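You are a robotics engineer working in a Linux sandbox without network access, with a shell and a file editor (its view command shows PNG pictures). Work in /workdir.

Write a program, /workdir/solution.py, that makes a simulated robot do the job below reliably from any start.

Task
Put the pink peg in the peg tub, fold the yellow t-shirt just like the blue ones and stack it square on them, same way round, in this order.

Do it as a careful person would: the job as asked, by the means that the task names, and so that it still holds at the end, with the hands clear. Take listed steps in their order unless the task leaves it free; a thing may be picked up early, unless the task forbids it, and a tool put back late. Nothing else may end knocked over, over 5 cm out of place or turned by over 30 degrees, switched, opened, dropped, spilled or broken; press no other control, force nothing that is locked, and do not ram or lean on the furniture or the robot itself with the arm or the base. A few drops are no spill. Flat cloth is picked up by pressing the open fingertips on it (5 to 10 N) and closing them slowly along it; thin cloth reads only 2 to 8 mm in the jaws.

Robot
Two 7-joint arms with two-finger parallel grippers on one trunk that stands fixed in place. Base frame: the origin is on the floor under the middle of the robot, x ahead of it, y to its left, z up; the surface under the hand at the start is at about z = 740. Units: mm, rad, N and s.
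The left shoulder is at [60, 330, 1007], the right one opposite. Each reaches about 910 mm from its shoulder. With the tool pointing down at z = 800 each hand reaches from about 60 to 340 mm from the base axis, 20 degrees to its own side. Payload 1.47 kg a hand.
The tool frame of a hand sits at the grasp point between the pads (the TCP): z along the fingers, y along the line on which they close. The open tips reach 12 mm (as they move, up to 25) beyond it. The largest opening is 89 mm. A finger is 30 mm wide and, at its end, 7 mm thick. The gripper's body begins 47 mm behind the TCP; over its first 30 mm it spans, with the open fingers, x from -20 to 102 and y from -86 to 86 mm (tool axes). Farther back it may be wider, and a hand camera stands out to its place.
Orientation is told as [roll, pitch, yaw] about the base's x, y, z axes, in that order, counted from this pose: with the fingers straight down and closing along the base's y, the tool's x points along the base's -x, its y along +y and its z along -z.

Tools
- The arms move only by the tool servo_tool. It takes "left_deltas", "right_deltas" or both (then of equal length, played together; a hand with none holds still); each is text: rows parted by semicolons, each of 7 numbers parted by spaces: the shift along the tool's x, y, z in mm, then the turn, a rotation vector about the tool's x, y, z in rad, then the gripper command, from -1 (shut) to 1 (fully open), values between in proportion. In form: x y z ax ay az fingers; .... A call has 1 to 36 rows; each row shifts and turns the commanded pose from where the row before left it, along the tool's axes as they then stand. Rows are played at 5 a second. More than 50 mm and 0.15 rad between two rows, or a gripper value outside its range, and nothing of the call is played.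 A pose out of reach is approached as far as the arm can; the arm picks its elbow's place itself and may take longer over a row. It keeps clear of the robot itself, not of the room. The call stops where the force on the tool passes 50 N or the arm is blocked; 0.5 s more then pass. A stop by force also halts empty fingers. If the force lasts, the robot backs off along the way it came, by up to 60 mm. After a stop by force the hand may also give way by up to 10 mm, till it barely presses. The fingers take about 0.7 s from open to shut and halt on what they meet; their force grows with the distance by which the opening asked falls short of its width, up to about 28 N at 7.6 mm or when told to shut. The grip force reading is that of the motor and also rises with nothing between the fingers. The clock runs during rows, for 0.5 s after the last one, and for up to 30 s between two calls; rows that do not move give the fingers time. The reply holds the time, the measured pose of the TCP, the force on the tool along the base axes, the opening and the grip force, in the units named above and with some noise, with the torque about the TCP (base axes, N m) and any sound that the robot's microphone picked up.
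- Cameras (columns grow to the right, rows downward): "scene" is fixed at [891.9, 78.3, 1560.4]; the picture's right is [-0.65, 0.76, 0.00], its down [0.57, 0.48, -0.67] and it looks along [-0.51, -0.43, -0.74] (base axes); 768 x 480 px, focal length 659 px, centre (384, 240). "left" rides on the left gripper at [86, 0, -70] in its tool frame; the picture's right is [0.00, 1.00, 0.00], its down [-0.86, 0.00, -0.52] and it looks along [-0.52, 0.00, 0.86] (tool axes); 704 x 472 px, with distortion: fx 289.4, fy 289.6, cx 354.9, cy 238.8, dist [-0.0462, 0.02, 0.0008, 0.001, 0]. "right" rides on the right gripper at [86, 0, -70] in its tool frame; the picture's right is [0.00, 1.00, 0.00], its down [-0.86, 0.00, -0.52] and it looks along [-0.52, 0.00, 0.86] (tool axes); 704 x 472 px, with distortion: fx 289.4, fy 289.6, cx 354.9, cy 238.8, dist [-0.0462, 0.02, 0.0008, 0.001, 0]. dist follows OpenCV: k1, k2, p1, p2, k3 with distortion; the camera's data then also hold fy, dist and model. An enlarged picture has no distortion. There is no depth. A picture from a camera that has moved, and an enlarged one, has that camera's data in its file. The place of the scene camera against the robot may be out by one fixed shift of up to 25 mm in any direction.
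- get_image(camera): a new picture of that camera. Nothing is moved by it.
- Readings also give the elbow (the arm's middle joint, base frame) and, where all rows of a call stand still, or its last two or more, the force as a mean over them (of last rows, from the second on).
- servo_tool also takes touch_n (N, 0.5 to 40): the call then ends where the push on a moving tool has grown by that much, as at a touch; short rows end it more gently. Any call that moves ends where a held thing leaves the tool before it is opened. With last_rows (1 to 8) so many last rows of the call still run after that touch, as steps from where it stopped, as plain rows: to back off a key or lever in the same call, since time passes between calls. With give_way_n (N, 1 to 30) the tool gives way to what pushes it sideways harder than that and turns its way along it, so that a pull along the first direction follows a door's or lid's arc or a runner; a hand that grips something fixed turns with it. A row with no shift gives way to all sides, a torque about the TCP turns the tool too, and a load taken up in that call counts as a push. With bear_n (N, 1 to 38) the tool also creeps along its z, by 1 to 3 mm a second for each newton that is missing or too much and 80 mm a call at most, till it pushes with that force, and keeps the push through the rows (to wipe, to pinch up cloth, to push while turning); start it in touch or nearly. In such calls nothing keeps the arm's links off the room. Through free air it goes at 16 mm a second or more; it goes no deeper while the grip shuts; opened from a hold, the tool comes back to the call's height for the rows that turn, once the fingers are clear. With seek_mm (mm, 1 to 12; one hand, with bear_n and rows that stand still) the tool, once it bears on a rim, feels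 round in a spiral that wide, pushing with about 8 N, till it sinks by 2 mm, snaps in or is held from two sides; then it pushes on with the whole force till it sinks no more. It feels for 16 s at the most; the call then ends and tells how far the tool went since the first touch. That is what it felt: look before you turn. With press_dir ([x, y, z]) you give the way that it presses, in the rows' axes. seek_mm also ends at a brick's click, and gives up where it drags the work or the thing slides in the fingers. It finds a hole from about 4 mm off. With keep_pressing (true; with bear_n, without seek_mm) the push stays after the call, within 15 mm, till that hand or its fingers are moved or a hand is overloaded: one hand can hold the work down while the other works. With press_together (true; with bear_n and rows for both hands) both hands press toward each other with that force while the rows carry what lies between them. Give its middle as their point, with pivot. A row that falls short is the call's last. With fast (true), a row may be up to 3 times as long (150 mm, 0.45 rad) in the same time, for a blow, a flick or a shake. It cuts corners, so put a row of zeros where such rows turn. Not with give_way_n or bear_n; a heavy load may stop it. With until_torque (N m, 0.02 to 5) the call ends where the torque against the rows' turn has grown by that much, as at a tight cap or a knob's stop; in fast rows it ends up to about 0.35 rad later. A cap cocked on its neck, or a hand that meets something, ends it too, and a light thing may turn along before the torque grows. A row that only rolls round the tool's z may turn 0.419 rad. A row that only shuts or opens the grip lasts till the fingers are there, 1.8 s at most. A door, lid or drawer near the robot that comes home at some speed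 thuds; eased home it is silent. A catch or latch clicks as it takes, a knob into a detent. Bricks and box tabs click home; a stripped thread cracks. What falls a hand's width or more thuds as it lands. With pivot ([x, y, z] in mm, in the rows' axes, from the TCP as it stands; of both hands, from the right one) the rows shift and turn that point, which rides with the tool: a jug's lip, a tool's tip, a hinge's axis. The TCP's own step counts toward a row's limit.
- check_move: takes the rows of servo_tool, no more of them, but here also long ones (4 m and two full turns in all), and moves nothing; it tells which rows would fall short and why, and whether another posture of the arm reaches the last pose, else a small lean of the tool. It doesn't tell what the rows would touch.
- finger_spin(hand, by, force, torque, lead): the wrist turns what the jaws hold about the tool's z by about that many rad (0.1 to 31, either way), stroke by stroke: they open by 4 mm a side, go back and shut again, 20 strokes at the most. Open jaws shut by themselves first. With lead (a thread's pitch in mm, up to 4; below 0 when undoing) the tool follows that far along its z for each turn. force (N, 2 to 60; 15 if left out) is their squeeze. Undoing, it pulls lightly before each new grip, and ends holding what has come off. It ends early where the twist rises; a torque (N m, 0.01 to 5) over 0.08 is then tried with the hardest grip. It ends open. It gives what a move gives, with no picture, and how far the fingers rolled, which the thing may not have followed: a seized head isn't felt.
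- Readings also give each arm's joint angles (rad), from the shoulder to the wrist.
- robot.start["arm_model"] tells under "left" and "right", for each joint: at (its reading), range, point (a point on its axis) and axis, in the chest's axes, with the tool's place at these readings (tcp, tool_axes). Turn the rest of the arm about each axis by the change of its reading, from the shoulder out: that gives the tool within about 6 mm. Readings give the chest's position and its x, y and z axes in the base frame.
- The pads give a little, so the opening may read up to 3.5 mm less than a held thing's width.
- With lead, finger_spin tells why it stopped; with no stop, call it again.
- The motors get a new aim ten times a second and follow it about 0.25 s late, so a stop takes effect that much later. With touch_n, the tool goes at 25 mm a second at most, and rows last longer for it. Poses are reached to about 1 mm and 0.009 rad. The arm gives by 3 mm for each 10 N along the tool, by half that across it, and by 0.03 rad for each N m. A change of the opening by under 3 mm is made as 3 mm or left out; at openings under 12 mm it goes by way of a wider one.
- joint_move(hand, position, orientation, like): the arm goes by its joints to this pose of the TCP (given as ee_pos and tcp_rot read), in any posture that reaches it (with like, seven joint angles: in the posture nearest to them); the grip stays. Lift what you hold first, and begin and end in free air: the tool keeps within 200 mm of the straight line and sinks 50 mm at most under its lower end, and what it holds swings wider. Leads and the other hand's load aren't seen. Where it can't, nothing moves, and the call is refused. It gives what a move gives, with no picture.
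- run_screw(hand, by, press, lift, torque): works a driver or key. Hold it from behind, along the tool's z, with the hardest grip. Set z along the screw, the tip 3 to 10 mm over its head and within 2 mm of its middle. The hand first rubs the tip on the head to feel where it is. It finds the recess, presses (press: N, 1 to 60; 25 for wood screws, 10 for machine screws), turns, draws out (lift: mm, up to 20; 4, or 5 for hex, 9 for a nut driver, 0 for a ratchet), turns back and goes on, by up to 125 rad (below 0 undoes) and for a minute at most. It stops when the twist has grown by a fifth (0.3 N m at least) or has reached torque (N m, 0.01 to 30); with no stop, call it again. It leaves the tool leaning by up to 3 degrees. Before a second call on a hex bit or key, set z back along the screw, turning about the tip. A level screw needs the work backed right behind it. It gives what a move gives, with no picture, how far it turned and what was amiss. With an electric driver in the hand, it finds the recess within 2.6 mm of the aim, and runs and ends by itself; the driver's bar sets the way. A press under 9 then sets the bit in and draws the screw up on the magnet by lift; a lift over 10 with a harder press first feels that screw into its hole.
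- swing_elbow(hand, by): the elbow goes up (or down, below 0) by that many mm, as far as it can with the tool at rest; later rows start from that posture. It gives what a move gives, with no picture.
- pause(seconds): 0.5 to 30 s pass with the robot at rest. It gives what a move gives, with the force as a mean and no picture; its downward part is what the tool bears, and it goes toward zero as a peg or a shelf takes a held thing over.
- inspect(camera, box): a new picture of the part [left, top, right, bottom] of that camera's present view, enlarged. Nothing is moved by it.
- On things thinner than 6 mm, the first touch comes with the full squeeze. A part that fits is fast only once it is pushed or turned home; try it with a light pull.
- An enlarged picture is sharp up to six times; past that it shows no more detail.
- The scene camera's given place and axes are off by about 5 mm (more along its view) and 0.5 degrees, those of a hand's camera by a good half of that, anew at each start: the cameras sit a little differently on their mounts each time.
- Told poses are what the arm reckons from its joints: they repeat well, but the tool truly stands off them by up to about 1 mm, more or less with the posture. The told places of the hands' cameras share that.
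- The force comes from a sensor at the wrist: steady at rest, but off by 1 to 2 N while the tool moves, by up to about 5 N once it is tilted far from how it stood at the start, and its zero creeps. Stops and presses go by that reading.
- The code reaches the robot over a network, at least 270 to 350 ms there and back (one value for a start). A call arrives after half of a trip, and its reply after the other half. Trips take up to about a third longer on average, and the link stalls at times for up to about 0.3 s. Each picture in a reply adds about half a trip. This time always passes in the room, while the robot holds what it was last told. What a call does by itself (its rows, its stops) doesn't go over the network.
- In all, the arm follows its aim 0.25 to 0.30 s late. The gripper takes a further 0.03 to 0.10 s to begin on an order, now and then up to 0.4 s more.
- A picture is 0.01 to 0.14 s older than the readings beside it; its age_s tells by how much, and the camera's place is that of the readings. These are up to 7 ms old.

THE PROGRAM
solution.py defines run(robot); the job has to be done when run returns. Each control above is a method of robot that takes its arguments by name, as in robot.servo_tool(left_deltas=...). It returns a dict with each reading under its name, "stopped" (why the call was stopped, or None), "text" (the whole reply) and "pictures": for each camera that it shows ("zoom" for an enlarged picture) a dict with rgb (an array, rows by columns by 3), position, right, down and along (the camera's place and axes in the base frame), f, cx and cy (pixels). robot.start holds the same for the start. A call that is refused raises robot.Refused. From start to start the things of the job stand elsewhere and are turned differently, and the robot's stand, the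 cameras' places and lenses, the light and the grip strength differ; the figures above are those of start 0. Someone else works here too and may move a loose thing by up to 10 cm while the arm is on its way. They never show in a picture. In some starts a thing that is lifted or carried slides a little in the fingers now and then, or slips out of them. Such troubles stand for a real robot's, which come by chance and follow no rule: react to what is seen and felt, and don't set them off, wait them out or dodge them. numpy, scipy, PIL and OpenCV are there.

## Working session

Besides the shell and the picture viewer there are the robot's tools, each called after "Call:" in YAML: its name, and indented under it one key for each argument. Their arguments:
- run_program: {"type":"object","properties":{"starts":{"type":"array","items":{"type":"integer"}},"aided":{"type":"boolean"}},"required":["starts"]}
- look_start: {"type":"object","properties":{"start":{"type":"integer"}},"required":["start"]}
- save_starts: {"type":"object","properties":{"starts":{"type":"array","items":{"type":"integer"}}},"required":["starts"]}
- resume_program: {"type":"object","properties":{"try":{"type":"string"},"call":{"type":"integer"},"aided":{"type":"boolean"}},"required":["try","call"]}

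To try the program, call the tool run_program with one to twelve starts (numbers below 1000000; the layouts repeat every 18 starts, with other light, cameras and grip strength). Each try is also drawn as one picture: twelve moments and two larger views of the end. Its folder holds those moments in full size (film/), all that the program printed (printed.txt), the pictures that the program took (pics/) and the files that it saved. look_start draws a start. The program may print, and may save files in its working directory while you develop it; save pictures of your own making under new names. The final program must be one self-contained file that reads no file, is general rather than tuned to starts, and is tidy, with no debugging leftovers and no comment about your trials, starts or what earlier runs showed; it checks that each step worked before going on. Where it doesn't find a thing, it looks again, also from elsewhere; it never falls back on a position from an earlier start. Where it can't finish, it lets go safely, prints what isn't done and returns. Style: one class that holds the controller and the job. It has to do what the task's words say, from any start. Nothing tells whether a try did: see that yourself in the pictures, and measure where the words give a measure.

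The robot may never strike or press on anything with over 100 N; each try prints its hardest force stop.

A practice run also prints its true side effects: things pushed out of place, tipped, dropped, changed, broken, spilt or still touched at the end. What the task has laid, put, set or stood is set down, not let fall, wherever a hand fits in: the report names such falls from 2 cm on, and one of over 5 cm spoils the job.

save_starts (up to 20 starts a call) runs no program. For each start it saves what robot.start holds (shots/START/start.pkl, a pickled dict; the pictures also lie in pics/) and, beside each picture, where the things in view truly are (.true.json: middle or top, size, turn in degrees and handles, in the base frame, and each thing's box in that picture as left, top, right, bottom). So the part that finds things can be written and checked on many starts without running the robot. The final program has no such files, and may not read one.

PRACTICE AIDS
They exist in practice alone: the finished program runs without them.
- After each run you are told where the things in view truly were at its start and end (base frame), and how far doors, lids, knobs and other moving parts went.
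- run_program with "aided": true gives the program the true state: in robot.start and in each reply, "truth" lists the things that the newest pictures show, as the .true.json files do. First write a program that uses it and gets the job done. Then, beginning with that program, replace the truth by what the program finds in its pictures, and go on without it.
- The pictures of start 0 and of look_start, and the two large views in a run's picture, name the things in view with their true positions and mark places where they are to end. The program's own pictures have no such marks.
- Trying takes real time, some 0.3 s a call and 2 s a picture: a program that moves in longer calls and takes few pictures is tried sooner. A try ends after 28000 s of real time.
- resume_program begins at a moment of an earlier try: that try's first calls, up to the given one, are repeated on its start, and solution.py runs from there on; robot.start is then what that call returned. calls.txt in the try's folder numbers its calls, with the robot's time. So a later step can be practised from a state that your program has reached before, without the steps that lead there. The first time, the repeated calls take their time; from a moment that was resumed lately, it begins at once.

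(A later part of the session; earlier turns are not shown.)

View /tmp/m.png

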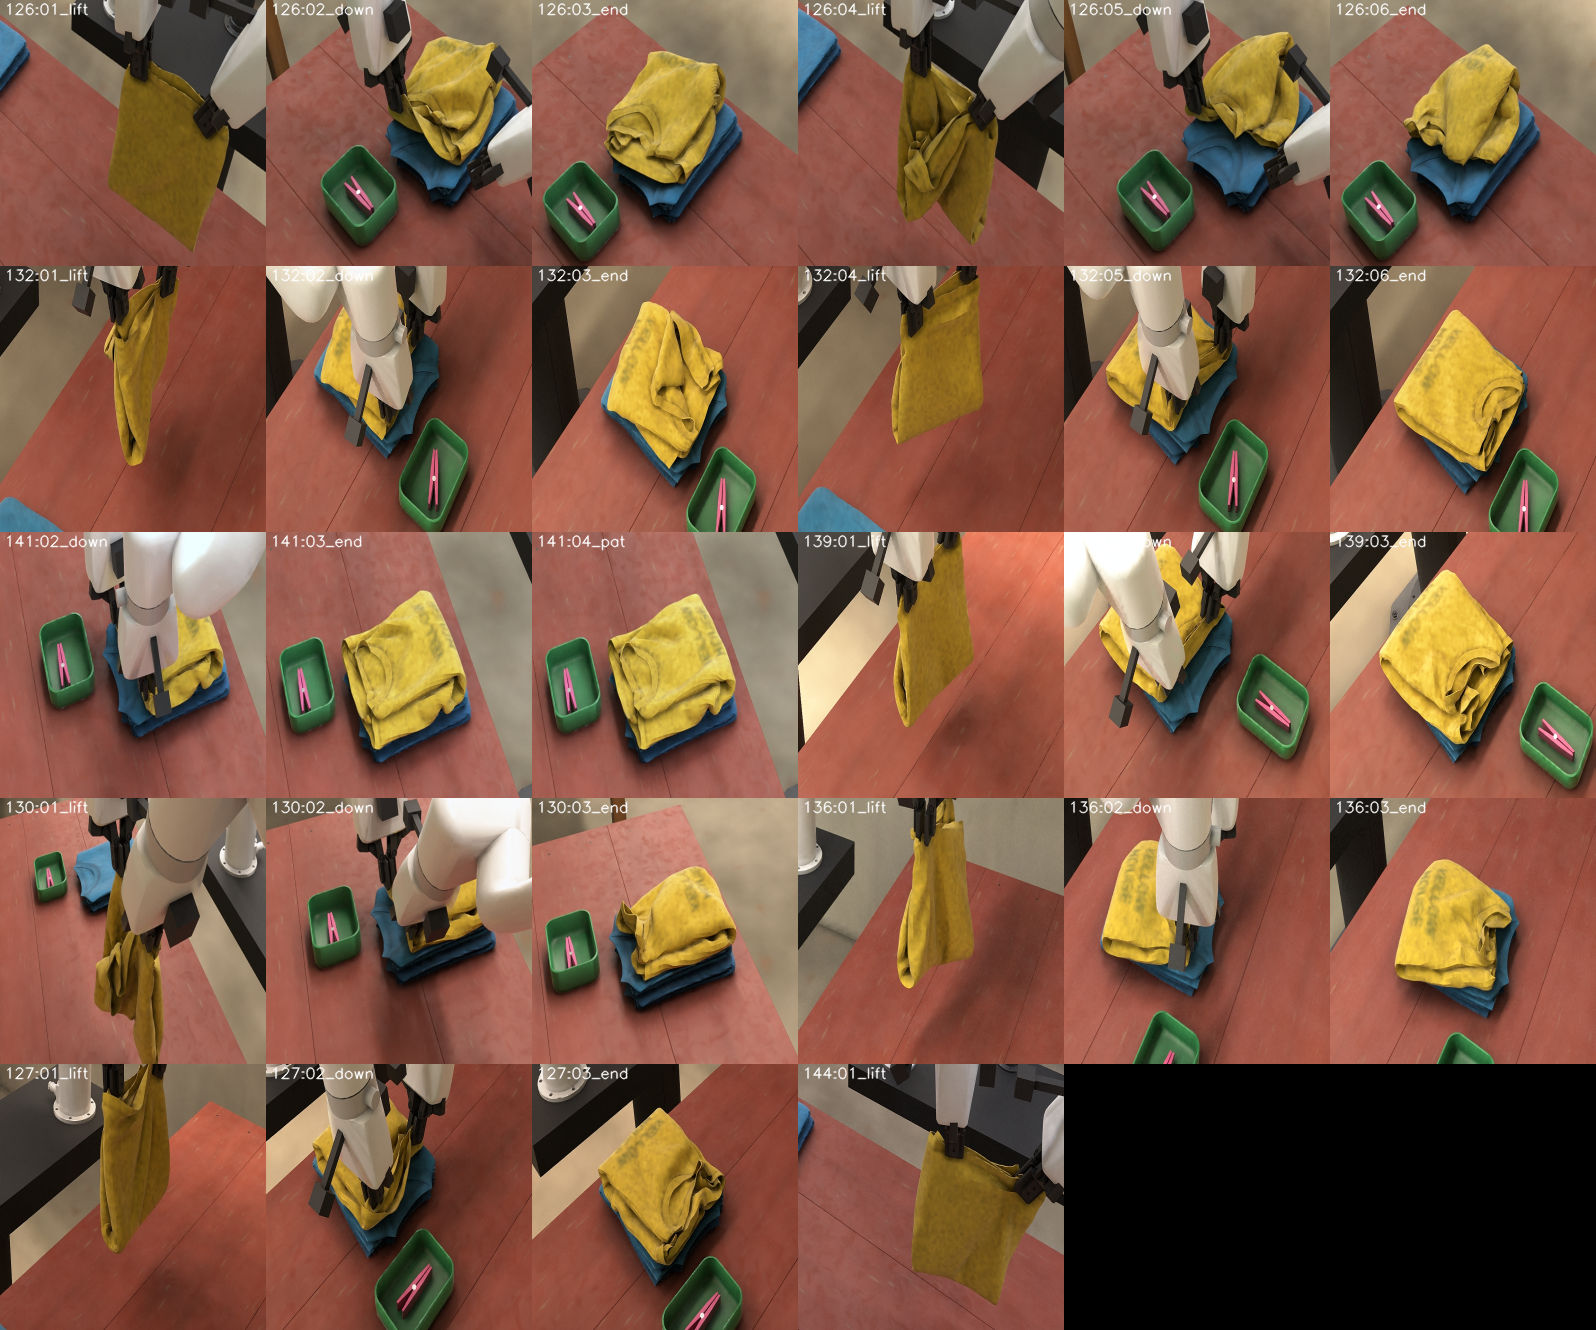

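```bash
cd /workdir; wc -l dev/*.py; sed -n 1,420p dev/core.py
```

```text
    23 dev/att.py
    14 dev/colstat.py
  1049 dev/core.py
   719 dev/core_013.py
   761 dev/core_014.py
   898 dev/core_023.py
   889 dev/core_024.py
   927 dev/core_025.py
   962 dev/core_026.py
  1049 dev/core_027.py
    21 dev/dbg.py
    15 dev/dbg2.py
    11 dev/ed.py
    24 dev/exp.py
    49 dev/exp_014.py
    30 dev/exp_023.py
    19 dev/exp_024.py
    14 dev/fin.py
    24 dev/geo.py
   124 dev/lib.py
    62 dev/mock.py
    12 dev/mont.py
    20 dev/neat.py
     9 dev/offline.py
    11 dev/one.py
    11 dev/seq.py
    10 dev/sn.py
    10 dev/snaps.py
    72 dev/wrap.py
  7839 total
"""Puts the peg in its tub, then spreads, folds and stacks the yellow t-shirt."""
import itertools

import cv2
import numpy as np
from scipy.spatial.transform import Rotation

PI = np.pi
LEFT, RIGHT = HANDS = ('left', 'right')
TABLE = 740.0                       # height of the table top
TIP = 24.3                          # from the TCP to the tips of nearly shut fingers
REACH = 634.0                       # longest distance from shoulder to wrist that is asked for
DOWN = np.diag([-1.0, 1.0, -1.0])   # tool axes at zero roll, pitch and yaw
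UP = np.array([0, 0, 1.0, 0, 0, 0])
CELL = 2.0                          # the table map: rows run along x, columns along y
MAP_X, MAP_Y = np.arange(200, 1100, CELL), np.arange(-1000, 1000, CELL)
HUES = {'yellow': (30, 75, 115), 'green': (85, 170, 60), 'blue': (180, 240, 75),
        'pink': (295, 354, 80), 'red': (357, 384, 80)}      # hue from, hue to, least saturation
LEAST_AREA = {'yellow': 6000, 'green': 3500, 'blue': 15000, 'pink': 350, 'red': 40000}
BODY, LENGTH = 312.0, 442.0         # width and length of the spread shirt's body
PILE = 42.0                         # height of the pile


class ShirtJob:
    """A pose is (x, y, z of the fingertips, yaw, lean toward x, lean toward y)."""

    def __init__(self, robot):
        self.robot = robot
        self.now = robot.start
        chest, axes = np.array(self.now['chest position']), np.array(self.now['chest axes'])
        self.shoulder = {h: chest + np.array(self.now['arm_model'][h]['point'][1]) @ axes for h in HANDS}
        self.grip = dict.fromkeys(HANDS, 89.0)
        self.seen = {}              # colour -> table points of that thing, as last seen
        self.edge = np.inf          # x of the table's near edge

    # ------------------------------------------------------------------ geometry

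    @staticmethod
    def unit(v):
        return np.asarray(v, float) / (np.linalg.norm(v) + 1e-9)

    @staticmethod
    def heading(v):
        return np.arctan2(v[1], v[0])

    @staticmethod
    def along(angle):
        return np.array([np.cos(angle), np.sin(angle)])

    @staticmethod
    def wrap(angle):
        return (angle + PI) % (2 * PI) - PI

    @staticmethod
    def axes(pose):
        lean, yaw = Rotation.from_rotvec([[pose[5], -pose[4], 0], [0, 0, pose[3]]]).as_matrix()
        return lean @ yaw @ DOWN

    def tcp(self, pose):
        return pose[:3] - TIP * self.axes(pose)[:, 2]

    def bearing(self, hand, xy):
        return self.heading(np.asarray(xy)[:2] - self.shoulder[hand][:2])

    def reaches(self, hand, pose):
        tool = self.axes(pose)[:, 2]
        wrist = pose[:3] - (247 + TIP) * tool - self.shoulder[hand]
        depth = wrist @ tool
        return np.hypot(depth, np.linalg.norm(wrist - depth * tool) - 76) < REACH

    def leaning(self, hand, xy, z, yaw=PI, base=(0, 0)):
        """The pose that leans away from the shoulder, from a base lean on, as little as the reach asks; or None."""
        bearing = self.bearing(hand, xy)
        yaw = bearing + PI + np.clip(yaw - bearing - PI, -2.3, 2.3)
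        for lean in np.arange(0, 1.51, 0.05):
            pose = np.array([*xy, z, yaw, *(base + lean * self.along(bearing))])
            if self.reaches(hand, pose):
                return pose
        return None

    def within_reach(self, hand, pose):
        """The pose itself, or one that leans more or falls a little short of it."""
        if pose is not None and self.reaches(hand, pose):
            return pose
        for short in [] if pose is None else range(0, 26, 5):
            xy = pose[:2] - short * self.along(self.bearing(hand, pose))
            nearer = self.leaning(hand, xy, pose[2], pose[3], pose[4:])
            if nearer is not None and (self.tilt(nearer) < 1 or short == 25):
                return nearer
        raise RuntimeError(f'a pose is out of the {hand} arm\'s reach')

    @staticmethod
    def shifted(pose, shift, height=0):
        return pose + np.array([*shift, height, 0, 0, 0])

    def backed(self, pose, distance):
        return pose - np.array([*(distance * self.axes(pose)[:, 2]), 0, 0, 0])

    def lifted_clear(self, pose, floor):
        """The pose, raised as far as the gripper's body needs to stay off the floor."""
        body = np.array([(x, y, -47 - TIP) for x in (-20, 102) for y in (-70, 70)]) @ self.axes(pose)[2]
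        return pose + max(floor + 6 - pose[2] - body.min(), 0) * UP

    def moved(self, pose, xy, height, turn):
        """The pose, brought to xy, raised and turned."""
        spin = np.stack([self.along(turn), self.along(turn + PI / 2)], 1)
        return np.array([*xy, pose[2] + height, pose[3] + turn, *(spin @ pose[4:])])

    def pinch_pose(self, hand, xy, closing, freedom=1.5, z=TABLE + 3, tilts=(0, 0.7)):
        """A pose with the fingertips at xy that closes about along the given heading, or None."""
        options = []
        bearing = self.bearing(hand, xy)
        for turn in np.arange(-freedom, freedom + 0.01, 0.1):
            yaw = bearing + PI / 2 + (closing + turn - bearing - PI) % PI
            outward, across = -self.along(yaw), self.along(yaw + PI / 2)
            for roll in (0, 0.15 * np.sign(across @ self.along(bearing))):
                for tilt in np.arange(max(tilts[0], 0), tilts[1] + 0.01, 0.05):
                    pose = np.array([*(xy + min(10, 80 * tilt) * outward), z + 10 * np.sin(tilt), yaw,
                                     *(tilt * outward + roll * across)])
                    if self.reaches(hand, pose + 30 * UP):
                        options.append((0.5 * turn ** 2 + tilt ** 2 + 0.3 * tilt + abs(roll), len(options), pose))
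                        break
        return min(options)[2] if options else None

    # ------------------------------------------------------------------ moving

    def call(self, tool, **arguments):
        try:
            reply = getattr(self.robot, tool)(**arguments)
        except self.robot.Refused as refusal:
            raise RuntimeError(f'{tool} was refused: {refusal}') from None
        if 'left_ee_pos' in reply:
            self.now = reply
        return reply

    def pose(self, hand):
        axes = Rotation.from_euler('xyz', self.now[hand + '_tcp_rot']).as_matrix() @ DOWN
        tips = np.array(self.now[hand + '_ee_pos']) + TIP * axes[:, 2]
        lean = self.unit(axes[:2, 2]) * np.arccos(np.clip(-axes[2, 2], -1, 1))
        yaw = self.heading(-(Rotation.from_rotvec([-lean[1], lean[0], 0]).as_matrix() @ axes)[:2, 0])
        wrist = self.now[hand + '_joint angles'][6] * (1 if hand == LEFT else -1)
        near = self.bearing(hand, tips) + PI + wrist
        return np.array([*tips, near + self.wrap(yaw - near), *lean])

    def row(self, start, end, width):
        axes = self.axes(start)
        shift = axes.T @ (self.tcp(end) - self.tcp(start))
        turn = Rotation.from_matrix(axes.T @ self.axes(end)).as_rotvec()
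        return ' '.join(f'{v:.4f}' for v in (*shift, *turn, np.clip(2 * width / 89 - 1, -1, 1)))

    def move(self, *steps, hands=None, **options):
        """Plays steps: dicts with a pose for each hand that moves, and 'grip' (mm), 'pace' (mm a row), 'rows'."""
        hands = hands or [h for h in HANDS if any(h in step for step in steps)]
        at = {h: self.pose(h) for h in hands}
        rows = {h: [] for h in hands}
        for step in steps:
            change = {h: self.within_reach(h, step[h]) - at[h] if h in step else np.zeros(6) for h in hands}
            count = step.get('rows', 1)
            for d in change.values():
                lean = np.linalg.norm(d[4:])
                count = max(count, (np.linalg.norm(d[:3]) + TIP * lean) / step.get('pace', 48),
                            np.hypot(abs(d[3]) + 0.6 * lean, lean) / (0.4 if step.get('pace', 0) > 50 else 0.14))
            count = int(np.ceil(count))
            for h, d in change.items():
                self.grip[h] = step.get('grip', self.grip[h])
                rows[h] += [self.row(at[h] + d * i / count, at[h] + d * (i + 1) / count, self.grip[h])
                            for i in range(count)]
                at[h] = at[h] + d
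        feeling = 'touch_n' in options or 'bear_n' in options
        for first in range(0, len(rows[hands[0]]), 36):
            reply = self.call('servo_tool', **options,
                              **{h + '_deltas': '; '.join(rows[h][first:first + 36]) for h in hands})
            if reply['stopped']:
                break
        if not feeling and (reply['stopped'] or any(np.linalg.norm(self.pose(h)[:3] - at[h][:3]) > 15 for h in hands)):
            raise RuntimeError(f'a move fell short ({reply["stopped"] or "no way there"})')
        return reply

    def swing(self, hand, pose):
        """Goes through free air by the joints, into the posture with the elbow up."""
        pose = self.within_reach(hand, pose)
        bearing, side = self.bearing(hand, pose), -1 if hand == LEFT else 1
        turn = Rotation.from_matrix(self.axes(pose) @ DOWN).as_euler('xyz')
        self.call('joint_move', hand=hand, position=self.tcp(pose).tolist(), orientation=turn.tolist(),
                  like=[side * bearing, 0.2, 0, 1.6, 0, 1.3, -side * (pose[3] - bearing - PI)])
        if np.linalg.norm(self.pose(hand)[:3] - pose[:3]) > 15:
            raise RuntimeError(f'the {hand} arm did not arrive')

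    def park(self, hand):
        pose = self.leaning(hand, (self.shoulder[hand][:2] + (450, 0)) * (1, 1.4), TABLE + 250)
        if np.linalg.norm(self.pose(hand)[:3] - pose[:3]) > 15:
            self.swing(hand, pose)

    # ------------------------------------------------------------------ seeing

    @staticmethod
    def project(picture, points):
        ray = points - np.array(picture['position'])
        depth = np.maximum(ray @ np.array(picture['along']), 1)
        x, y = ray @ np.array(picture['right']) / depth, ray @ np.array(picture['down']) / depth
        k1, k2, p1, p2, k3 = picture['dist']
        r2 = np.minimum(x * x + y * y, 3)
        gain = 1 + r2 * (k1 + r2 * (k2 + r2 * k3))
        return (picture['cx'] + picture['f'] * (x * gain + 2 * p1 * x * y + p2 * (r2 + 2 * x * x)),
                picture['cy'] + picture['fy'] * (y * gain + 2 * p2 * x * y + p1 * (r2 + 2 * y * y)))

    def top_view(self, picture, z):
        """The picture laid on the map at that height, and the cells that it shows clear of the fingers."""
        grid = np.stack([*np.meshgrid(MAP_X, MAP_Y, indexing='ij'), np.full((len(MAP_X), len(MAP_Y)), z)], -1)
        u, v = (c.astype(np.float32) for c in self.project(picture, grid))
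        shown = (u > 1) & (u < picture['rgb'].shape[1] - 2) & (v > 1) & (v < picture['cy'] + 40)
        return cv2.remap(np.ascontiguousarray(picture['rgb']), u, v, cv2.INTER_LINEAR) * shown[..., None], shown

    @staticmethod
    def disc(radius):
        return cv2.getStructuringElement(cv2.MORPH_ELLIPSE, (2 * radius + 1,) * 2)

    @staticmethod
    def coloured(view, colour):
        hsv = cv2.cvtColor(view, cv2.COLOR_RGB2HSV_FULL)
        low, high, saturation = HUES[colour]
        return ((hsv[..., 0] * (360 / 256) - low) % 360 < high - low) & (hsv[..., 1] > saturation) & (hsv[..., 2] > 35)

    def patch(self, view, colour):
        """The largest patch of that colour in a top view, with its holes filled, or None."""
        mask = cv2.morphologyEx(self.coloured(view, colour).astype(np.uint8), cv2.MORPH_CLOSE, self.disc(1))
        mask = cv2.morphologyEx(mask, cv2.MORPH_OPEN, self.disc(1))
        outlines = cv2.findContours(mask, cv2.RETR_EXTERNAL, cv2.CHAIN_APPROX_NONE)[0]
        outline = max(outlines, key=cv2.contourArea, default=None)
        if outline is None or cv2.contourArea(outline) * CELL ** 2 < LEAST_AREA[colour]:
            return None
        return cv2.drawContours(np.zeros_like(mask), [outline], 0, 1, -1)

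    @staticmethod
    def points(mask):
        return np.argwhere(mask) * CELL + (MAP_X[0], MAP_Y[0])

    @staticmethod
    def outline(mask):
        outline = cv2.findContours(mask, cv2.RETR_EXTERNAL, cv2.CHAIN_APPROX_NONE)[0][0]
        return outline[:, 0, ::-1] * CELL + (MAP_X[0], MAP_Y[0])

    def cut_off(self, mask, shown):
        return (cv2.dilate(mask, self.disc(2)) > 0) & ~shown

    def remember(self, view, shown):
        for colour in HUES:
            mask = self.patch(view, colour)
            if mask is None:
                continue
            if colour == 'red':
                near = np.percentile(self.points(mask)[:, 0], 0.3)
                beyond = shown[MAP_X < near - 12][-1:, mask.any(0)]
                self.edge = near if beyond.any() else min(self.edge, near)
            elif colour not in self.seen or not self.cut_off(mask, shown).any():
                if colour != 'blue' or mask.sum() * CELL ** 2 > 33000:
                    self.seen[colour] = self.points(mask)

    def clearance(self, xy, colours=('blue', 'green')):
        return min(np.linalg.norm(self.seen[colour][::3] - xy, axis=1).min() for colour in colours)

    def floor(self, xy):
        return TABLE + PILE * (self.clearance(xy, ['blue']) < 4)

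    def view_pose(self, hand, xy):
        """A high pose from which the hand's camera has xy in the middle of what it sees."""
        for z in (465, 420, 360, 300):
            for lean in np.arange(0.3, 0.75, 0.1):
                pose = np.array([0, xy[1], TABLE + z, PI, lean, 0])
                camera = self.axes(pose) @ (86, 0, -70 - TIP)
                pose[0] = max(xy[0] - camera[0] - (z + camera[2]) * np.tan(lean - 0.3), 330)
                if self.reaches(hand, pose):
                    return pose
        return None

    def look_from_above(self, xy, z):
        hand = LEFT if xy[1] > -60 else RIGHT
        self.park(RIGHT if hand == LEFT else LEFT)
        pose = self.view_pose(hand, np.minimum(xy, (720, 600)))
        if pose is None:
            raise RuntimeError('no view is within reach')
        self.swing(hand, pose)
        if self.grip[hand] < 89:
            self.move({'grip': 89, 'rows': 2}, hands=[hand])
        return self.top_view(self.call('get_image', camera=hand)['pictures'][hand], z)

    def find(self, colour, z=TABLE + 4, near=None):
        """Looks for a thing, first where it is expected, then all over the table; gives its patch and the view."""
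        if near is None and colour in self.seen:
            near = self.seen[colour].mean(0)
        sweep = [(x, y) for x in (560, 720) for y in (0, 450, -450)]
        for xy in ([] if near is None else [near]) + sweep:
            view, shown = self.look_from_above(xy, z)
            mask = self.patch(view, colour)
            if mask is not None:
                break
        else:
            raise RuntimeError(f'the {colour} thing is nowhere to be seen')
        for _ in range(2):
            cut = self.cut_off(mask, shown)
            if cut.any():
                more, more_shown = self.look_from_above((self.points(cut).mean(0) + self.points(mask).mean(0)) / 2, z)
                view, shown = np.where(shown[..., None], view, more), shown | more_shown
                mask = self.patch(view, colour)
        self.remember(view, shown)
        self.seen[colour] = self.points(mask)
        return mask, view

    def box(self, points):
        """Middle, heading of the long side, length and width of the least rectangle round the points."""
        middle, size, angle = cv2.minAreaRect(points.astype(np.float32))
        return np.array(middle), np.radians(angle + 90 * (size[1] > size[0])), max(size), min(size)

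    def glance(self, hand, colour, z):
        """Where that thing is in the hand's present view, or None."""
        view, _ = self.top_view(self.call('get_image', camera=hand)['pictures'][hand], z)
        mask = self.patch(view, colour)
        if mask is None:
            return None
        self.seen[colour] = self.points(mask)
        return self.box(self.seen[colour])

    # ------------------------------------------------------------------ the peg

    def peg_in_tub(self):
        tub = self.box(self.points(self.find('green', TABLE + 20)[0]))
        peg = self.box(self.points(self.find('pink', TABLE + 12)[0]))
        return np.linalg.norm(peg[0] - tub[0]) < tub[3] / 2

    def peg_pose(self, hand, box, freedom, least_tilt=0.0):
        return self.pinch_pose(hand, box[0], box[1] + PI / 2, freedom, self.floor(box[0]) + 3, (least_tilt, 0.7))

    @staticmethod
    def tilt(pose):
        return np.linalg.norm(pose[4:])

    def plan_peg(self, peg):
        """The hand and the pose to take the peg with, tilted much as it will have to be at the tub."""
        options = []
        for hand in HANDS:
            goal = self.peg_pose(hand, self.box(self.seen['green']), 0.5)
            pose = self.peg_pose(hand, peg, 0.6, 0 if goal is None else self.tilt(goal) - 0.2)
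            if pose is not None:
                distance = np.linalg.norm(peg[0] - self.shoulder[hand][:2])
                options.append((self.tilt(pose) + (goal is None) + distance / 5000, hand, pose))
        if not options:
            raise RuntimeError('the peg is out of reach')
        return min(options)[1:]

    def reach_for_peg(self):
        """Brings a hand over the peg, following it if it has been moved; gives the hand, its goal and the peg."""
        peg = self.box(self.seen['pink'])
        for _ in range(5):
            hand, pose = self.plan_peg(peg)
            self.park(RIGHT if hand == LEFT else LEFT)
            if np.linalg.norm((self.pose(hand) - self.backed(pose, 110)) * (1, 1, 1, 100, 0, 0)) > 60:
                self.swing(hand, self.backed(pose, 190))
            self.move({hand: self.backed(pose, 110), 'grip': 60})
            before, peg = peg, self.glance(hand, 'pink', self.floor(peg[0]) + 12)
            if peg is None:
                break
            if np.linalg.norm(peg[0] - before[0]) < 4 and abs(np.sin(peg[1] - before[1])) < 0.1:
                return hand, pose, peg
        raise RuntimeError('the peg is no longer where it was')

    def in_tub(self, xy):
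        return self.clearance(xy, ['green']) < 2 * CELL

    def room(self, xy, in_tub):
        """How far xy is from the pile and from the tub's wall, on that side of the wall."""
        rim = cv2.convexHull(self.seen['green'].astype(np.float32))
        return cv2.pointPolygonTest(rim, (float(xy[0]), float(xy[1])), True) if in_tub else self.clearance(xy)

    def draw_peg_clear(self, hand, pose, peg):
        """Slides the peg away from the tub's wall and the pile, under the shut fingertips."""
        in_tub = self.in_tub(peg[0])
        ways = [(25 if in_tub else 55) * self.along(angle) for angle in np.arange(0, 2 * PI, PI / 8)]
        way = max(ways, key=lambda way: self.room(peg[0] + way / 2, in_tub) + self.room(peg[0] + way, in_tub))
        self.move({hand: pose + 55 * UP, 'grip': 0, 'rows': 4})
        self.move({hand: pose, 'pace': 4}, touch_n=3)
        if self.pose(hand)[2] < pose[2] + 24:
            self.move({hand: self.shifted(self.pose(hand), way), 'pace': 8}, bear_n=3)
        self.move({hand: self.backed(self.pose(hand) + 30 * UP, 120)})

    def take_peg(self):
        hand, pose, peg = self.reach_for_peg()
        in_tub = self.in_tub(peg[0])
        width = (32 if in_tub else 42) + 30 * abs(np.sin(pose[3] - peg[1]))
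        finger = (width / 2 + 4) * self.along(pose[3] + PI / 2)
        room = min(self.room(peg[0] + finger, in_tub), self.room(peg[0] - finger, in_tub))
        if room < 13 and self.floor(peg[0]) == TABLE:
            self.draw_peg_clear(hand, pose, peg)
            raise RuntimeError('the peg lay too near the tub\'s wall or the pile')
        self.move({hand: pose + (30 if room > 30 and not in_tub else 50) * UP, 'grip': width, 'rows': 3})
        self.move({hand: pose, 'pace': 5}, touch_n=4)
        if self.pose(hand)[2] > pose[2] + 20:
            raise RuntimeError('the fingers met something beside the peg')
        self.move({'grip': 0}, hands=[hand])
        self.move({hand: pose + 25 * UP, 'pace': 15}, {hand: self.backed(pose + 25 * UP, 140)})
        if not 7 < self.now[hand + '_grip_width'] < 30:
            raise RuntimeError('the peg is not in the hand')
        return hand, self.tilt(pose)

    def bare_spot(self):
        """A bare place on the table that both hands reach."""
        things = [colour for colour in ('yellow', 'green', 'blue') if colour in self.seen]
        spots = [np.array([x, y]) for x in np.arange(self.edge + 70, 660, 30) for y in range(-180, 210, 30)]
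        return max(spots, key=lambda s: min(self.clearance(s, things), 60) - abs(s[1]) / 10), 0

    def move_peg(self):
        """Carries the peg to the tub or, where that hand can't get there, to a place for the other hand."""
        hand, tilt = self.take_peg()
        tub = self.box(self.seen['green'])
        for _ in range(4):
            pose = None if tub is None else self.peg_pose(hand, tub, 0.5, tilt - 0.2)
            if pose is None:
                pose = self.peg_pose(hand, self.bare_spot(), 1.5, tilt - 0.2)
                self.move({hand: self.backed(pose, 170), 'pace': 35})
                break
            self.move({hand: self.backed(pose, 170), 'pace': 35})
```

```bash
cd /workdir; sed -n 420,760p dev/core.py
```

```text
            self.move({hand: self.backed(pose, 170), 'pace': 35})
            before, tub = tub, self.glance(hand, 'green', TABLE + 25)
            if tub is not None and np.linalg.norm(tub[0] - before[0]) < 8:
                break
        self.move({hand: pose + 55 * UP, 'pace': 30})
        self.move({hand: pose, 'pace': 4}, touch_n=3)
        self.move({'grip': 36, 'rows': 2}, {hand: pose + 55 * UP, 'pace': 25},
                  {hand: self.backed(pose + 30 * UP, 140)})

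    def put_peg_away(self):
        """Sets the peg down in the tub; one that has fallen into it is taken up and set down anew."""
        fallen = False
        for attempt in range(10):
            try:
                if self.peg_in_tub() and (not fallen or attempt == 9):
                    return
                fallen = True
                self.move_peg()
                fallen = False
            except RuntimeError as trouble:
                self.recover(trouble)
        raise RuntimeError('the peg would not go into the tub')

    # ------------------------------------------------------------------ handling cloth

    def pinch(self, poses, width=36):
        """Presses the open fingertips on the cloth at these poses and closes them."""
        hands = [h for h in HANDS if h in poses]
        poses = {h: self.within_reach(h, poses[h]) for h in hands}
        height = 30 if all(self.clearance(poses[h][:2]) > 28 for h in hands) else 60
        for hand in HANDS:
            self.park(hand)
        self.move({**{h: self.backed(poses[h] + 30 * UP, 140) for h in hands}, 'grip': width},
                  {**{h: poses[h] + height * UP for h in hands}, 'pace': 40})
        self.move({**{h: poses[h] - 4 * UP for h in hands}, 'pace': 5}, touch_n=4)
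        gap = max(self.pose(h)[2] - poses[h][2] for h in hands) if len(hands) > 1 else 0
        self.move({'rows': 2 + int(max(gap, 0) / 3)}, *[{'grip': w} for w in range(width - 10, 27, -10)], {'grip': 0},
                  hands=hands, bear_n=7)
        self.check_hold(hands)
        return {h: self.pose(h) for h in hands}

    def check_hold(self, hands):
        if not all(0.8 < self.now[h + '_grip_width'] < 20 for h in hands):
            raise RuntimeError('the cloth is not in the hand')

    def let_go(self, hands, width=36, stroke=(0, 0)):
        """Opens these hands and lifts them, after a stroke that lays the pinched end of the cloth flat."""
        at = {h: self.shifted(self.pose(h), stroke) for h in hands}
        self.move({'grip': width}, *[{**at, 'pace': 12}] * bool(np.any(stroke)),
                  {**{h: at[h] + 30 * UP for h in hands}, 'pace': 30},
                  {h: self.backed(at[h] + 40 * UP, 130) for h in hands})

    def set_down(self, hands):
        """Lowers what these hands hold onto a free part of the table."""
        at = {h: self.pose(h) for h in hands}
        x, y, z = np.min([at[h][:3] for h in hands], 0)
        shift = (max(self.edge + 10 + (z - TABLE) / 3 - x, 0), max(self.free_from() - 10 - y, 0))
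        if max(shift) > 5 or z > TABLE + 100:
            high = max(TABLE + 100 - z, 0)
            self.move({h: at[h] + high * UP for h in hands}, {h: self.shifted(at[h], shift, high) for h in hands},
                      {h: self.shifted(at[h], shift, TABLE + 100 - z) for h in hands})
        self.move({**{h: self.shifted(at[h], shift, TABLE + 5 - z) for h in hands}, 'pace': 5}, touch_n=3)

    def recover(self, trouble):
        """Lifts the empty hands, then sets down whatever is held and lets go of it."""
        print('retrying:', trouble)
        holding = [h for h in HANDS if self.grip[h] == 0 and self.now[h + '_grip_width'] > 0.8]
        empty = [h for h in HANDS if h not in holding and (self.grip[h] == 0 or self.pose(h)[2] < TABLE + 130)]
        for action, hands in [(self.let_go, empty), (self.set_down, holding), (self.let_go, holding)]:
            try:
                if hands:
                    action(hands)
            except RuntimeError as further:
                print('while letting go:', further)

    def free_from(self):
        """The least y for a hand beside the pile and the tub."""
        return max(self.seen[colour][:, 1].max() for colour in ('blue', 'green')) + 40

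    def pair(self, middle, heading, span, z, turns):
        """Poses of two hands; heading points from the right one to the left, turns are their yaws against it."""
        return {h: self.leaning(h, middle + side * span / 2 * self.along(heading), z, heading + turns[h])
                for h, side in ((LEFT, 1), (RIGHT, -1))}

    def pair_poses(self, left, right, turn=0.0, tilts=(0, 0.7)):
        """Pinch poses for two points; they close along the line between them, turned outward by turn. Or None."""
        heading = self.heading(left - right)
        poses = {h: self.pinch_pose(h, xy, heading + side * turn, 1.5 if turn == 0 else 0.8, tilts=tilts)
                 for h, xy, side in ((LEFT, left, 1), (RIGHT, right, -1))}
        return poses if left[1] > right[1] - 110 and all(p is not None for p in poses.values()) else None

    def hang(self, poses):
        """Lifts the cloth by two points and draws it taut between them; gives the span and the hands' turns."""
        at = self.pinch(poses)
        between = at[LEFT][:2] - at[RIGHT][:2]
        span, heading = np.linalg.norm(between), PI / 2 + self.wrap(self.heading(between) - PI / 2)
        start = (at[LEFT][:2] + at[RIGHT][:2]) / 2
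        turns = {h: at[h][3] - heading for h in HANDS}
        self.move({**{h: at[h] + 60 * UP for h in HANDS}, 'pace': 30})
        self.check_hold(HANDS)
        end = np.array([self.edge + 130, max(0, self.free_from() + span / 2)])
        self.move(*[self.pair(start + (end - start) * t, heading + (PI / 2 - heading) * t, span - 10,
                              TABLE + 60 + 400 * t, turns) for t in (0.25, 0.5, 0.75, 1)])
        self.check_hold(HANDS)
        end[1] = max(0, self.free_from() + 280)
        self.move({**self.pair(end, PI / 2, 560, TABLE + 460, turns), 'pace': 5}, touch_n=2.2)
        return self.pose(LEFT)[1] - self.pose(RIGHT)[1] - 6, turns

    def lay(self, span, turns):
        """Lays the hanging cloth down by drawing it toward the robot; gives where the held points end."""
        end = np.array([self.edge + 20, max(0, self.free_from() + span / 2 + 10)])
        path = [(self.farthest(end, span, turns), 452), (45, 45), (0, 9)]
        self.move(*[{**self.pair(end + (d, 0), PI / 2, span, TABLE + z, turns), 'pace': 48 if z > 450 else 35}
                    for d, z in path])
        return self.end_lay()

    def farthest(self, end, span, turns):
        return next((far for far in range(460, 0, -10) if all(
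            p is not None for p in self.pair(end + (far, 0), PI / 2, span, TABLE + 452, turns).values())), 0)

    def shirt_place(self):
        """The frame at the collar of the spread shirt, heading to its hem; askew if that brings the hem in reach."""
        options = []
        for heading in np.arange(0, -0.31, -0.05):
            frame = (np.array([self.edge - 6 - 70 * heading, max(0, self.free_from() + 230)]), heading)
            distance = max(np.linalg.norm(self.world(frame, side * 75, LENGTH - 10) - self.shoulder[h][:2])
                           for h, side in ((LEFT, 1), (RIGHT, -1)))
            if heading == 0 or self.clearance(self.world(frame, -BODY / 2, LENGTH)) > 55:
                options.append((max(distance, 815), -heading, frame))
        return min(options)[2]

    def lay_away(self, span, turns):
        """Draws the shirt by its hem over the table's edge, away from the robot, till the collar is on the table."""
        frame = self.shirt_place()
        steps = []
        for d, z in [(-45, 452), (-45, 365), (110, 300), (300, 130), (395, 50), (LENGTH - 7, 9)]:
            poses = self.pair(self.world(frame, 0, d), frame[1] + PI / 2, span, TABLE + z, turns)
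            steps.append({h: self.lifted_clear(self.within_reach(h, poses[h]), TABLE) for h in HANDS})
        self.move(steps[0], {'rows': 3}, *[{**step, 'pace': 30} for step in steps[1:]])
        return self.end_lay()

    def lay_sideways(self, span, turns):
        """Lays the held hem down along x, the right hand nearer, so that the hands can change corners."""
        end = np.array([self.edge + 25 + span / 2, max(40, self.free_from() + 10)])
        turns = {h: np.clip(turns[h], PI / 2, PI + 0.5) for h in HANDS}
        starts = [self.pair(end + (0, far), 0, span, TABLE + LENGTH, turns) for far in range(300, 0, -10)]
        self.move(self.pair(end + (0, 100), PI / 4, span, TABLE + LENGTH + 10, turns),
                  next((s for s in starts if all(p is not None for p in s.values())), starts[-1]),
                  {**self.pair(end + (0, 45), 0, span, TABLE + 45, turns), 'pace': 40},
                  {**self.pair(end, 0, span, TABLE + 9, turns), 'pace': 30})
        return self.end_lay()

    def end_lay(self):
        self.check_hold(HANDS)
        ends = [self.pose(h)[:2] for h in HANDS]
        self.let_go(HANDS)
        return ends

    def string_out(self, mask):
        """Lifts the cloth by an outlying point and lays it in a line, with that point at the left end."""
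        outline, middle = self.outline(mask)[::8], self.points(mask).mean(0)
        spots = (self.inside(mask, p) for p in outline[np.argsort(-np.linalg.norm(outline - middle, axis=1))])
        spots = itertools.chain(filter(None, spots), [(self.seen['blue'].mean(0), 0)])
        poses = ((h, self.pinch_pose(h, xy, inward + PI / 2, z=self.floor(xy) + 3)) for xy, inward in spots for h in HANDS)
        hand, pose = next(((h, pose) for h, pose in poses if pose is not None), (LEFT, None))
        at = self.pinch({hand: pose})[hand]
        self.move({hand: at + 120 * UP})
        self.check_hold([hand])
        start = np.array([self.edge + 120, max(self.free_from() + 20, -240)])
        path = [(start + (0, 100), 540), (start, 520), (start + (0, 440), 50), (start + (0, 480), 9)]
        if hand == RIGHT:
            path = [(np.minimum(p, (np.inf, 330)), z) for p, z in path]
        self.move({hand: at + 300 * UP}, {hand: self.leaning(hand, (at[:2] + path[0][0]) / 2, TABLE + 440)},
                  *[{hand: self.leaning(hand, p, TABLE + z), 'pace': 45} for p, z in path])
        self.check_hold([hand])
        self.let_go([hand])

    def inside(self, mask, corner, least=13):
        """The spot a little way into the cloth from a corner, on the table and clear of pile and tub, and that way."""
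        points = self.points(mask)
        inward = self.unit(points[np.linalg.norm(points - corner, axis=1) < 35].mean(0) - corner)
        spots = (np.maximum(corner + depth * inward, (self.edge + 8, -np.inf)) for depth in range(least, 64, 4))
        return next(((spot, self.heading(inward)) for spot in spots
                     if self.clearance(spot) > 38 and np.linalg.norm(points - spot, axis=1).min() < CELL), None)

    def carry_over(self, xy, shift, closing, width=36):
        """Pinches the cloth with the nearer hand and carries it over in an arc."""
        poses = {h: self.pinch_pose(h, xy, closing, 0.8, tilts=(0, 0.85)) for h in HANDS}
        hand = min(HANDS, key=lambda h: np.inf if poses[h] is None else
                   np.linalg.norm(xy + shift / 2 - self.shoulder[h][:2]))
        at = self.pinch({hand: poses[hand]}, width)[hand]
        self.move(*[{hand: self.shifted(at, shift * (t / 2 + (1 - np.cos(PI * t)) / 4),
                                        0.42 * np.linalg.norm(shift) * np.sin(PI * t) + 8 * t), 'pace': 40}
                    for t in np.linspace(0, 1, 9)[1:]])
        self.check_hold([hand])
        self.let_go([hand], 30)

    def draw_in_reach(self, left, right):
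        """Has the one of two points that is farther from its hand drawn toward it by the other hand."""
        ways = [(xy, self.shoulder[h][:2] - xy) for h, xy in ((LEFT, left), (RIGHT, right))]
        xy, way = max(ways, key=lambda option: np.linalg.norm(option[1]))
        self.carry_over(xy, max(np.linalg.norm(way) - 850, 25) * self.unit(way), PI / 2)

    # ------------------------------------------------------------------ spreading

    def local(self, points, frame):
        """Points as (to the left, up the shirt) in a frame of (origin, heading of the shirt's axis)."""
        return (points - frame[0]) @ np.stack([self.along(frame[1] + PI / 2), self.along(frame[1])], 1)

    def world(self, frame, u, v):
        return frame[0] + u * self.along(frame[1] + PI / 2) + v * self.along(frame[1])

    def find_hem(self, mask):
        """The frame at the middle of the hem, if one end of the patch is as wide and square as the body."""
        points, cells = self.points(mask), BODY * 130 / CELL ** 2
        options = []
        for heading in np.radians(np.arange(-180, 180, 1.5)):
            u, v = self.local(points, (0, heading)).T
            start = np.partition(v, 250)[250] - 3
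            end = v < start + 130
            middle = np.median(u[end])
            fitting = (end & (v > start) & (abs(u - middle) < BODY / 2)).sum()
            if v.max() - start > 230:
                options.append(((cells + end.sum() - 2 * fitting) / cells, heading, middle, start))
        misfit, heading, middle, start = min(options, default=(1, 0, 0, 0))
        return (self.world((0, heading), middle, start), heading) if misfit < 0.075 else None

    def sides(self, mask, frame, depths):
        """The right and the left border of the patch at these depths up the shirt."""
        u, v = self.local(self.points(mask), frame).T
        bands = [u[abs(v - depth) < 3] for depth in depths]
        return np.array([(b.min() - 1, b.max() + 1) if len(b) else (0, 0) for b in bands]).T

    def aligned(self, frame, depths, offsets):
        """The frame, moved and turned so that its axis follows these offsets."""
        slope, shift = np.polyfit(depths, offsets, 1)
        return self.world(frame, shift, 0), frame[1] + np.arctan(slope)

    def lies_flat(self, mask, hem):
        """The frame along the body's middle if the shirt lies open from hem to collar, else None."""
        depths = np.arange(30, 221, 10)
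        right, left = self.sides(mask, hem, depths)
        frame = self.aligned(hem, depths, (left + right) / 2)
        u, v = self.local(self.points(mask), frame).T
        length = v[abs(u) < 70].max()
        shoulders = self.sides(mask, frame, length - np.array([150, 110, 70]))
        flat = (np.median(left - right) > BODY - 14 and length > LENGTH - 34 and v.max() < length + 12
                and shoulders[0].max() < -110 and shoulders[1].min() > 110)
        return frame if flat else None

    def shows_print(self, view, frame, depths):
        """Whether, at these depths up the shirt, its middle has rows that are darker than the cloth beside them."""
        shade = cv2.GaussianBlur(view[..., 1].astype(np.float32), (0, 0), 1)
        u, v = np.meshgrid(np.arange(-80, 81, 2), np.arange(*depths, 2))
        cells = (self.world(frame, u[..., None], v[..., None]) - (MAP_X[0], MAP_Y[0])) / CELL
        rows = shade[cells[..., 0].round().astype(int), cells[..., 1].round().astype(int)]
        ratio = rows[:, abs(u[0]) < 40].mean(1) / rows[:, abs(u[0]) > 60].mean(1)
        return np.sort(ratio)[:15].mean() < 0.91 * np.percentile(ratio, 80)

    def hem_corners(self, mask, hem, depth=9):
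        """Spots just inside the left and the right end of the hem."""
        u, v = self.local(self.outline(mask), hem).T
        ends = [u[np.argmax(np.where(v < v.min() + 100, side * u - v, -1e3))] - side * 18 for side in (1, -1)]
        return [self.world(hem, end, v[abs(u - end) < 4].min(initial=v.min() + 100) + depth) for end in ends]

    def corners(self, mask):
        """The corners of the patch's hull, each with its angle."""
        hull = cv2.convexHull(cv2.findNonZero(mask))
        filled = self.points(cv2.fillConvexPoly(np.zeros_like(mask), hull, 1))
        corners = cv2.approxPolyDP(hull, 6, True)[:, 0, ::-1] * CELL + (MAP_X[0], MAP_Y[0])
        return [(c, 2 * (np.linalg.norm(filled - c, axis=1) < 70).sum() * (CELL / 70) ** 2) for c in corners]

    def far_pair(self, mask, last):
        """Pinch poses for two corners that lie far apart and far from the line that was held last, or None."""
        def held(corner):
            return last is not None and min(np.linalg.norm(corner - end) for end in last) < 90

        def worth(pair):
            ends = np.array([corner for corner, _ in pair])
            span = np.linalg.norm(ends[0] - ends[1])
            if last is None:
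                return span
            low, high = sorted(abs(self.local(ends, (last[1], self.heading(last[0] - last[1])))[:, 0]))
            bluntness = sum(1.4 if held(corner) else angle for corner, angle in pair)
            return high + low * (high - low < 80) + 0.5 * span - 150 * bluntness

        corners = sorted(self.corners(mask), key=lambda c: -c[0][1])
        if last is not None:
            limit = max(2.3, min([angle for c, angle in corners if not held(c)], default=0) + 0.05)
            corners = [(c, angle) for c, angle in corners if angle < limit or held(c)]
        for (a, _), (b, _) in sorted(itertools.combinations(corners, 2), key=worth, reverse=True):
            spots = [self.inside(mask, a), self.inside(mask, b)]
            if np.linalg.norm(a - b) > 200 and not (held(a) and held(b)) and all(spots):
                poses = self.pair_poses(spots[0][0], spots[1][0]) or self.pair_poses(spots[1][0], spots[0][0])
                if poses:
                    return poses
        return None

    def hem_poses(self, mask, hem, last, change):
        """Pinch poses for the hem's corners; with change, each hand gets the corner that the other one held."""
        corners = [np.maximum(xy, (self.edge + 8, -np.inf)) for xy in self.hem_corners(mask, hem)]
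        if min(map(self.clearance, corners)) < 25:
            return None
        if change and np.linalg.norm(corners[0] - last[0]) < np.linalg.norm(corners[1] - last[0]):
            corners = corners[::-1]
        options = (self.pair_poses(*pair, turn) for pair in (corners, corners[::-1]) for turn in (PI / 2 - 0.15, 0))
        return next(filter(None, options), None)

    def spread(self):
        """Lays the shirt out flat, front down, with its collar toward the robot; gives its patch and frame."""
        last, wrong_side, changing, lays, hem_lays = None, False, False, None, 0
        for _ in range(self.cycles):
            try:
                mask, view = self.find('yellow')
                hem = self.find_hem(mask)
                frame = hem and self.lies_flat(mask, hem)
                if frame and abs(self.wrap(frame[1] - PI)) < 0.5:
                    wrong_side = self.shows_print(view, frame, (180, 320))
                    if not wrong_side and -30 < self.world(frame, 0, LENGTH)[0] - self.edge < 90:
                        return mask, frame
                poses = hem and (frame or hem_lays < 3) and self.hem_poses(mask, hem, last, changing)
                if poses and wrong_side:
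                    last, wrong_side, changing = self.lay_sideways(*self.hang(poses)), False, True
                elif poses:
                    last, changing, hem_lays = self.lay_away(*self.hang(poses)), False, hem_lays + 1
                else:
                    heaped = lays is None and mask.sum() * CELL ** 2 < 50000
                    poses = None if heaped or (lays or 0) > 3 else self.far_pair(mask, last)
                    last = self.lay(*self.hang(poses)) if poses else self.string_out(mask)
                    lays, changing, hem_lays = (lays or 0) + 1 if poses else 0, False, 0
                self.expect_shirt(170 if changing else 230)
            except RuntimeError as trouble:
                last, changing = None, False
                self.recover(trouble)
        raise RuntimeError('the shirt would not lie flat')

    def expect_shirt(self, depth):
        self.seen['yellow'] = np.array([[self.edge + depth, max(0, self.free_from() + 200)]])

    # ------------------------------------------------------------------ folding
```

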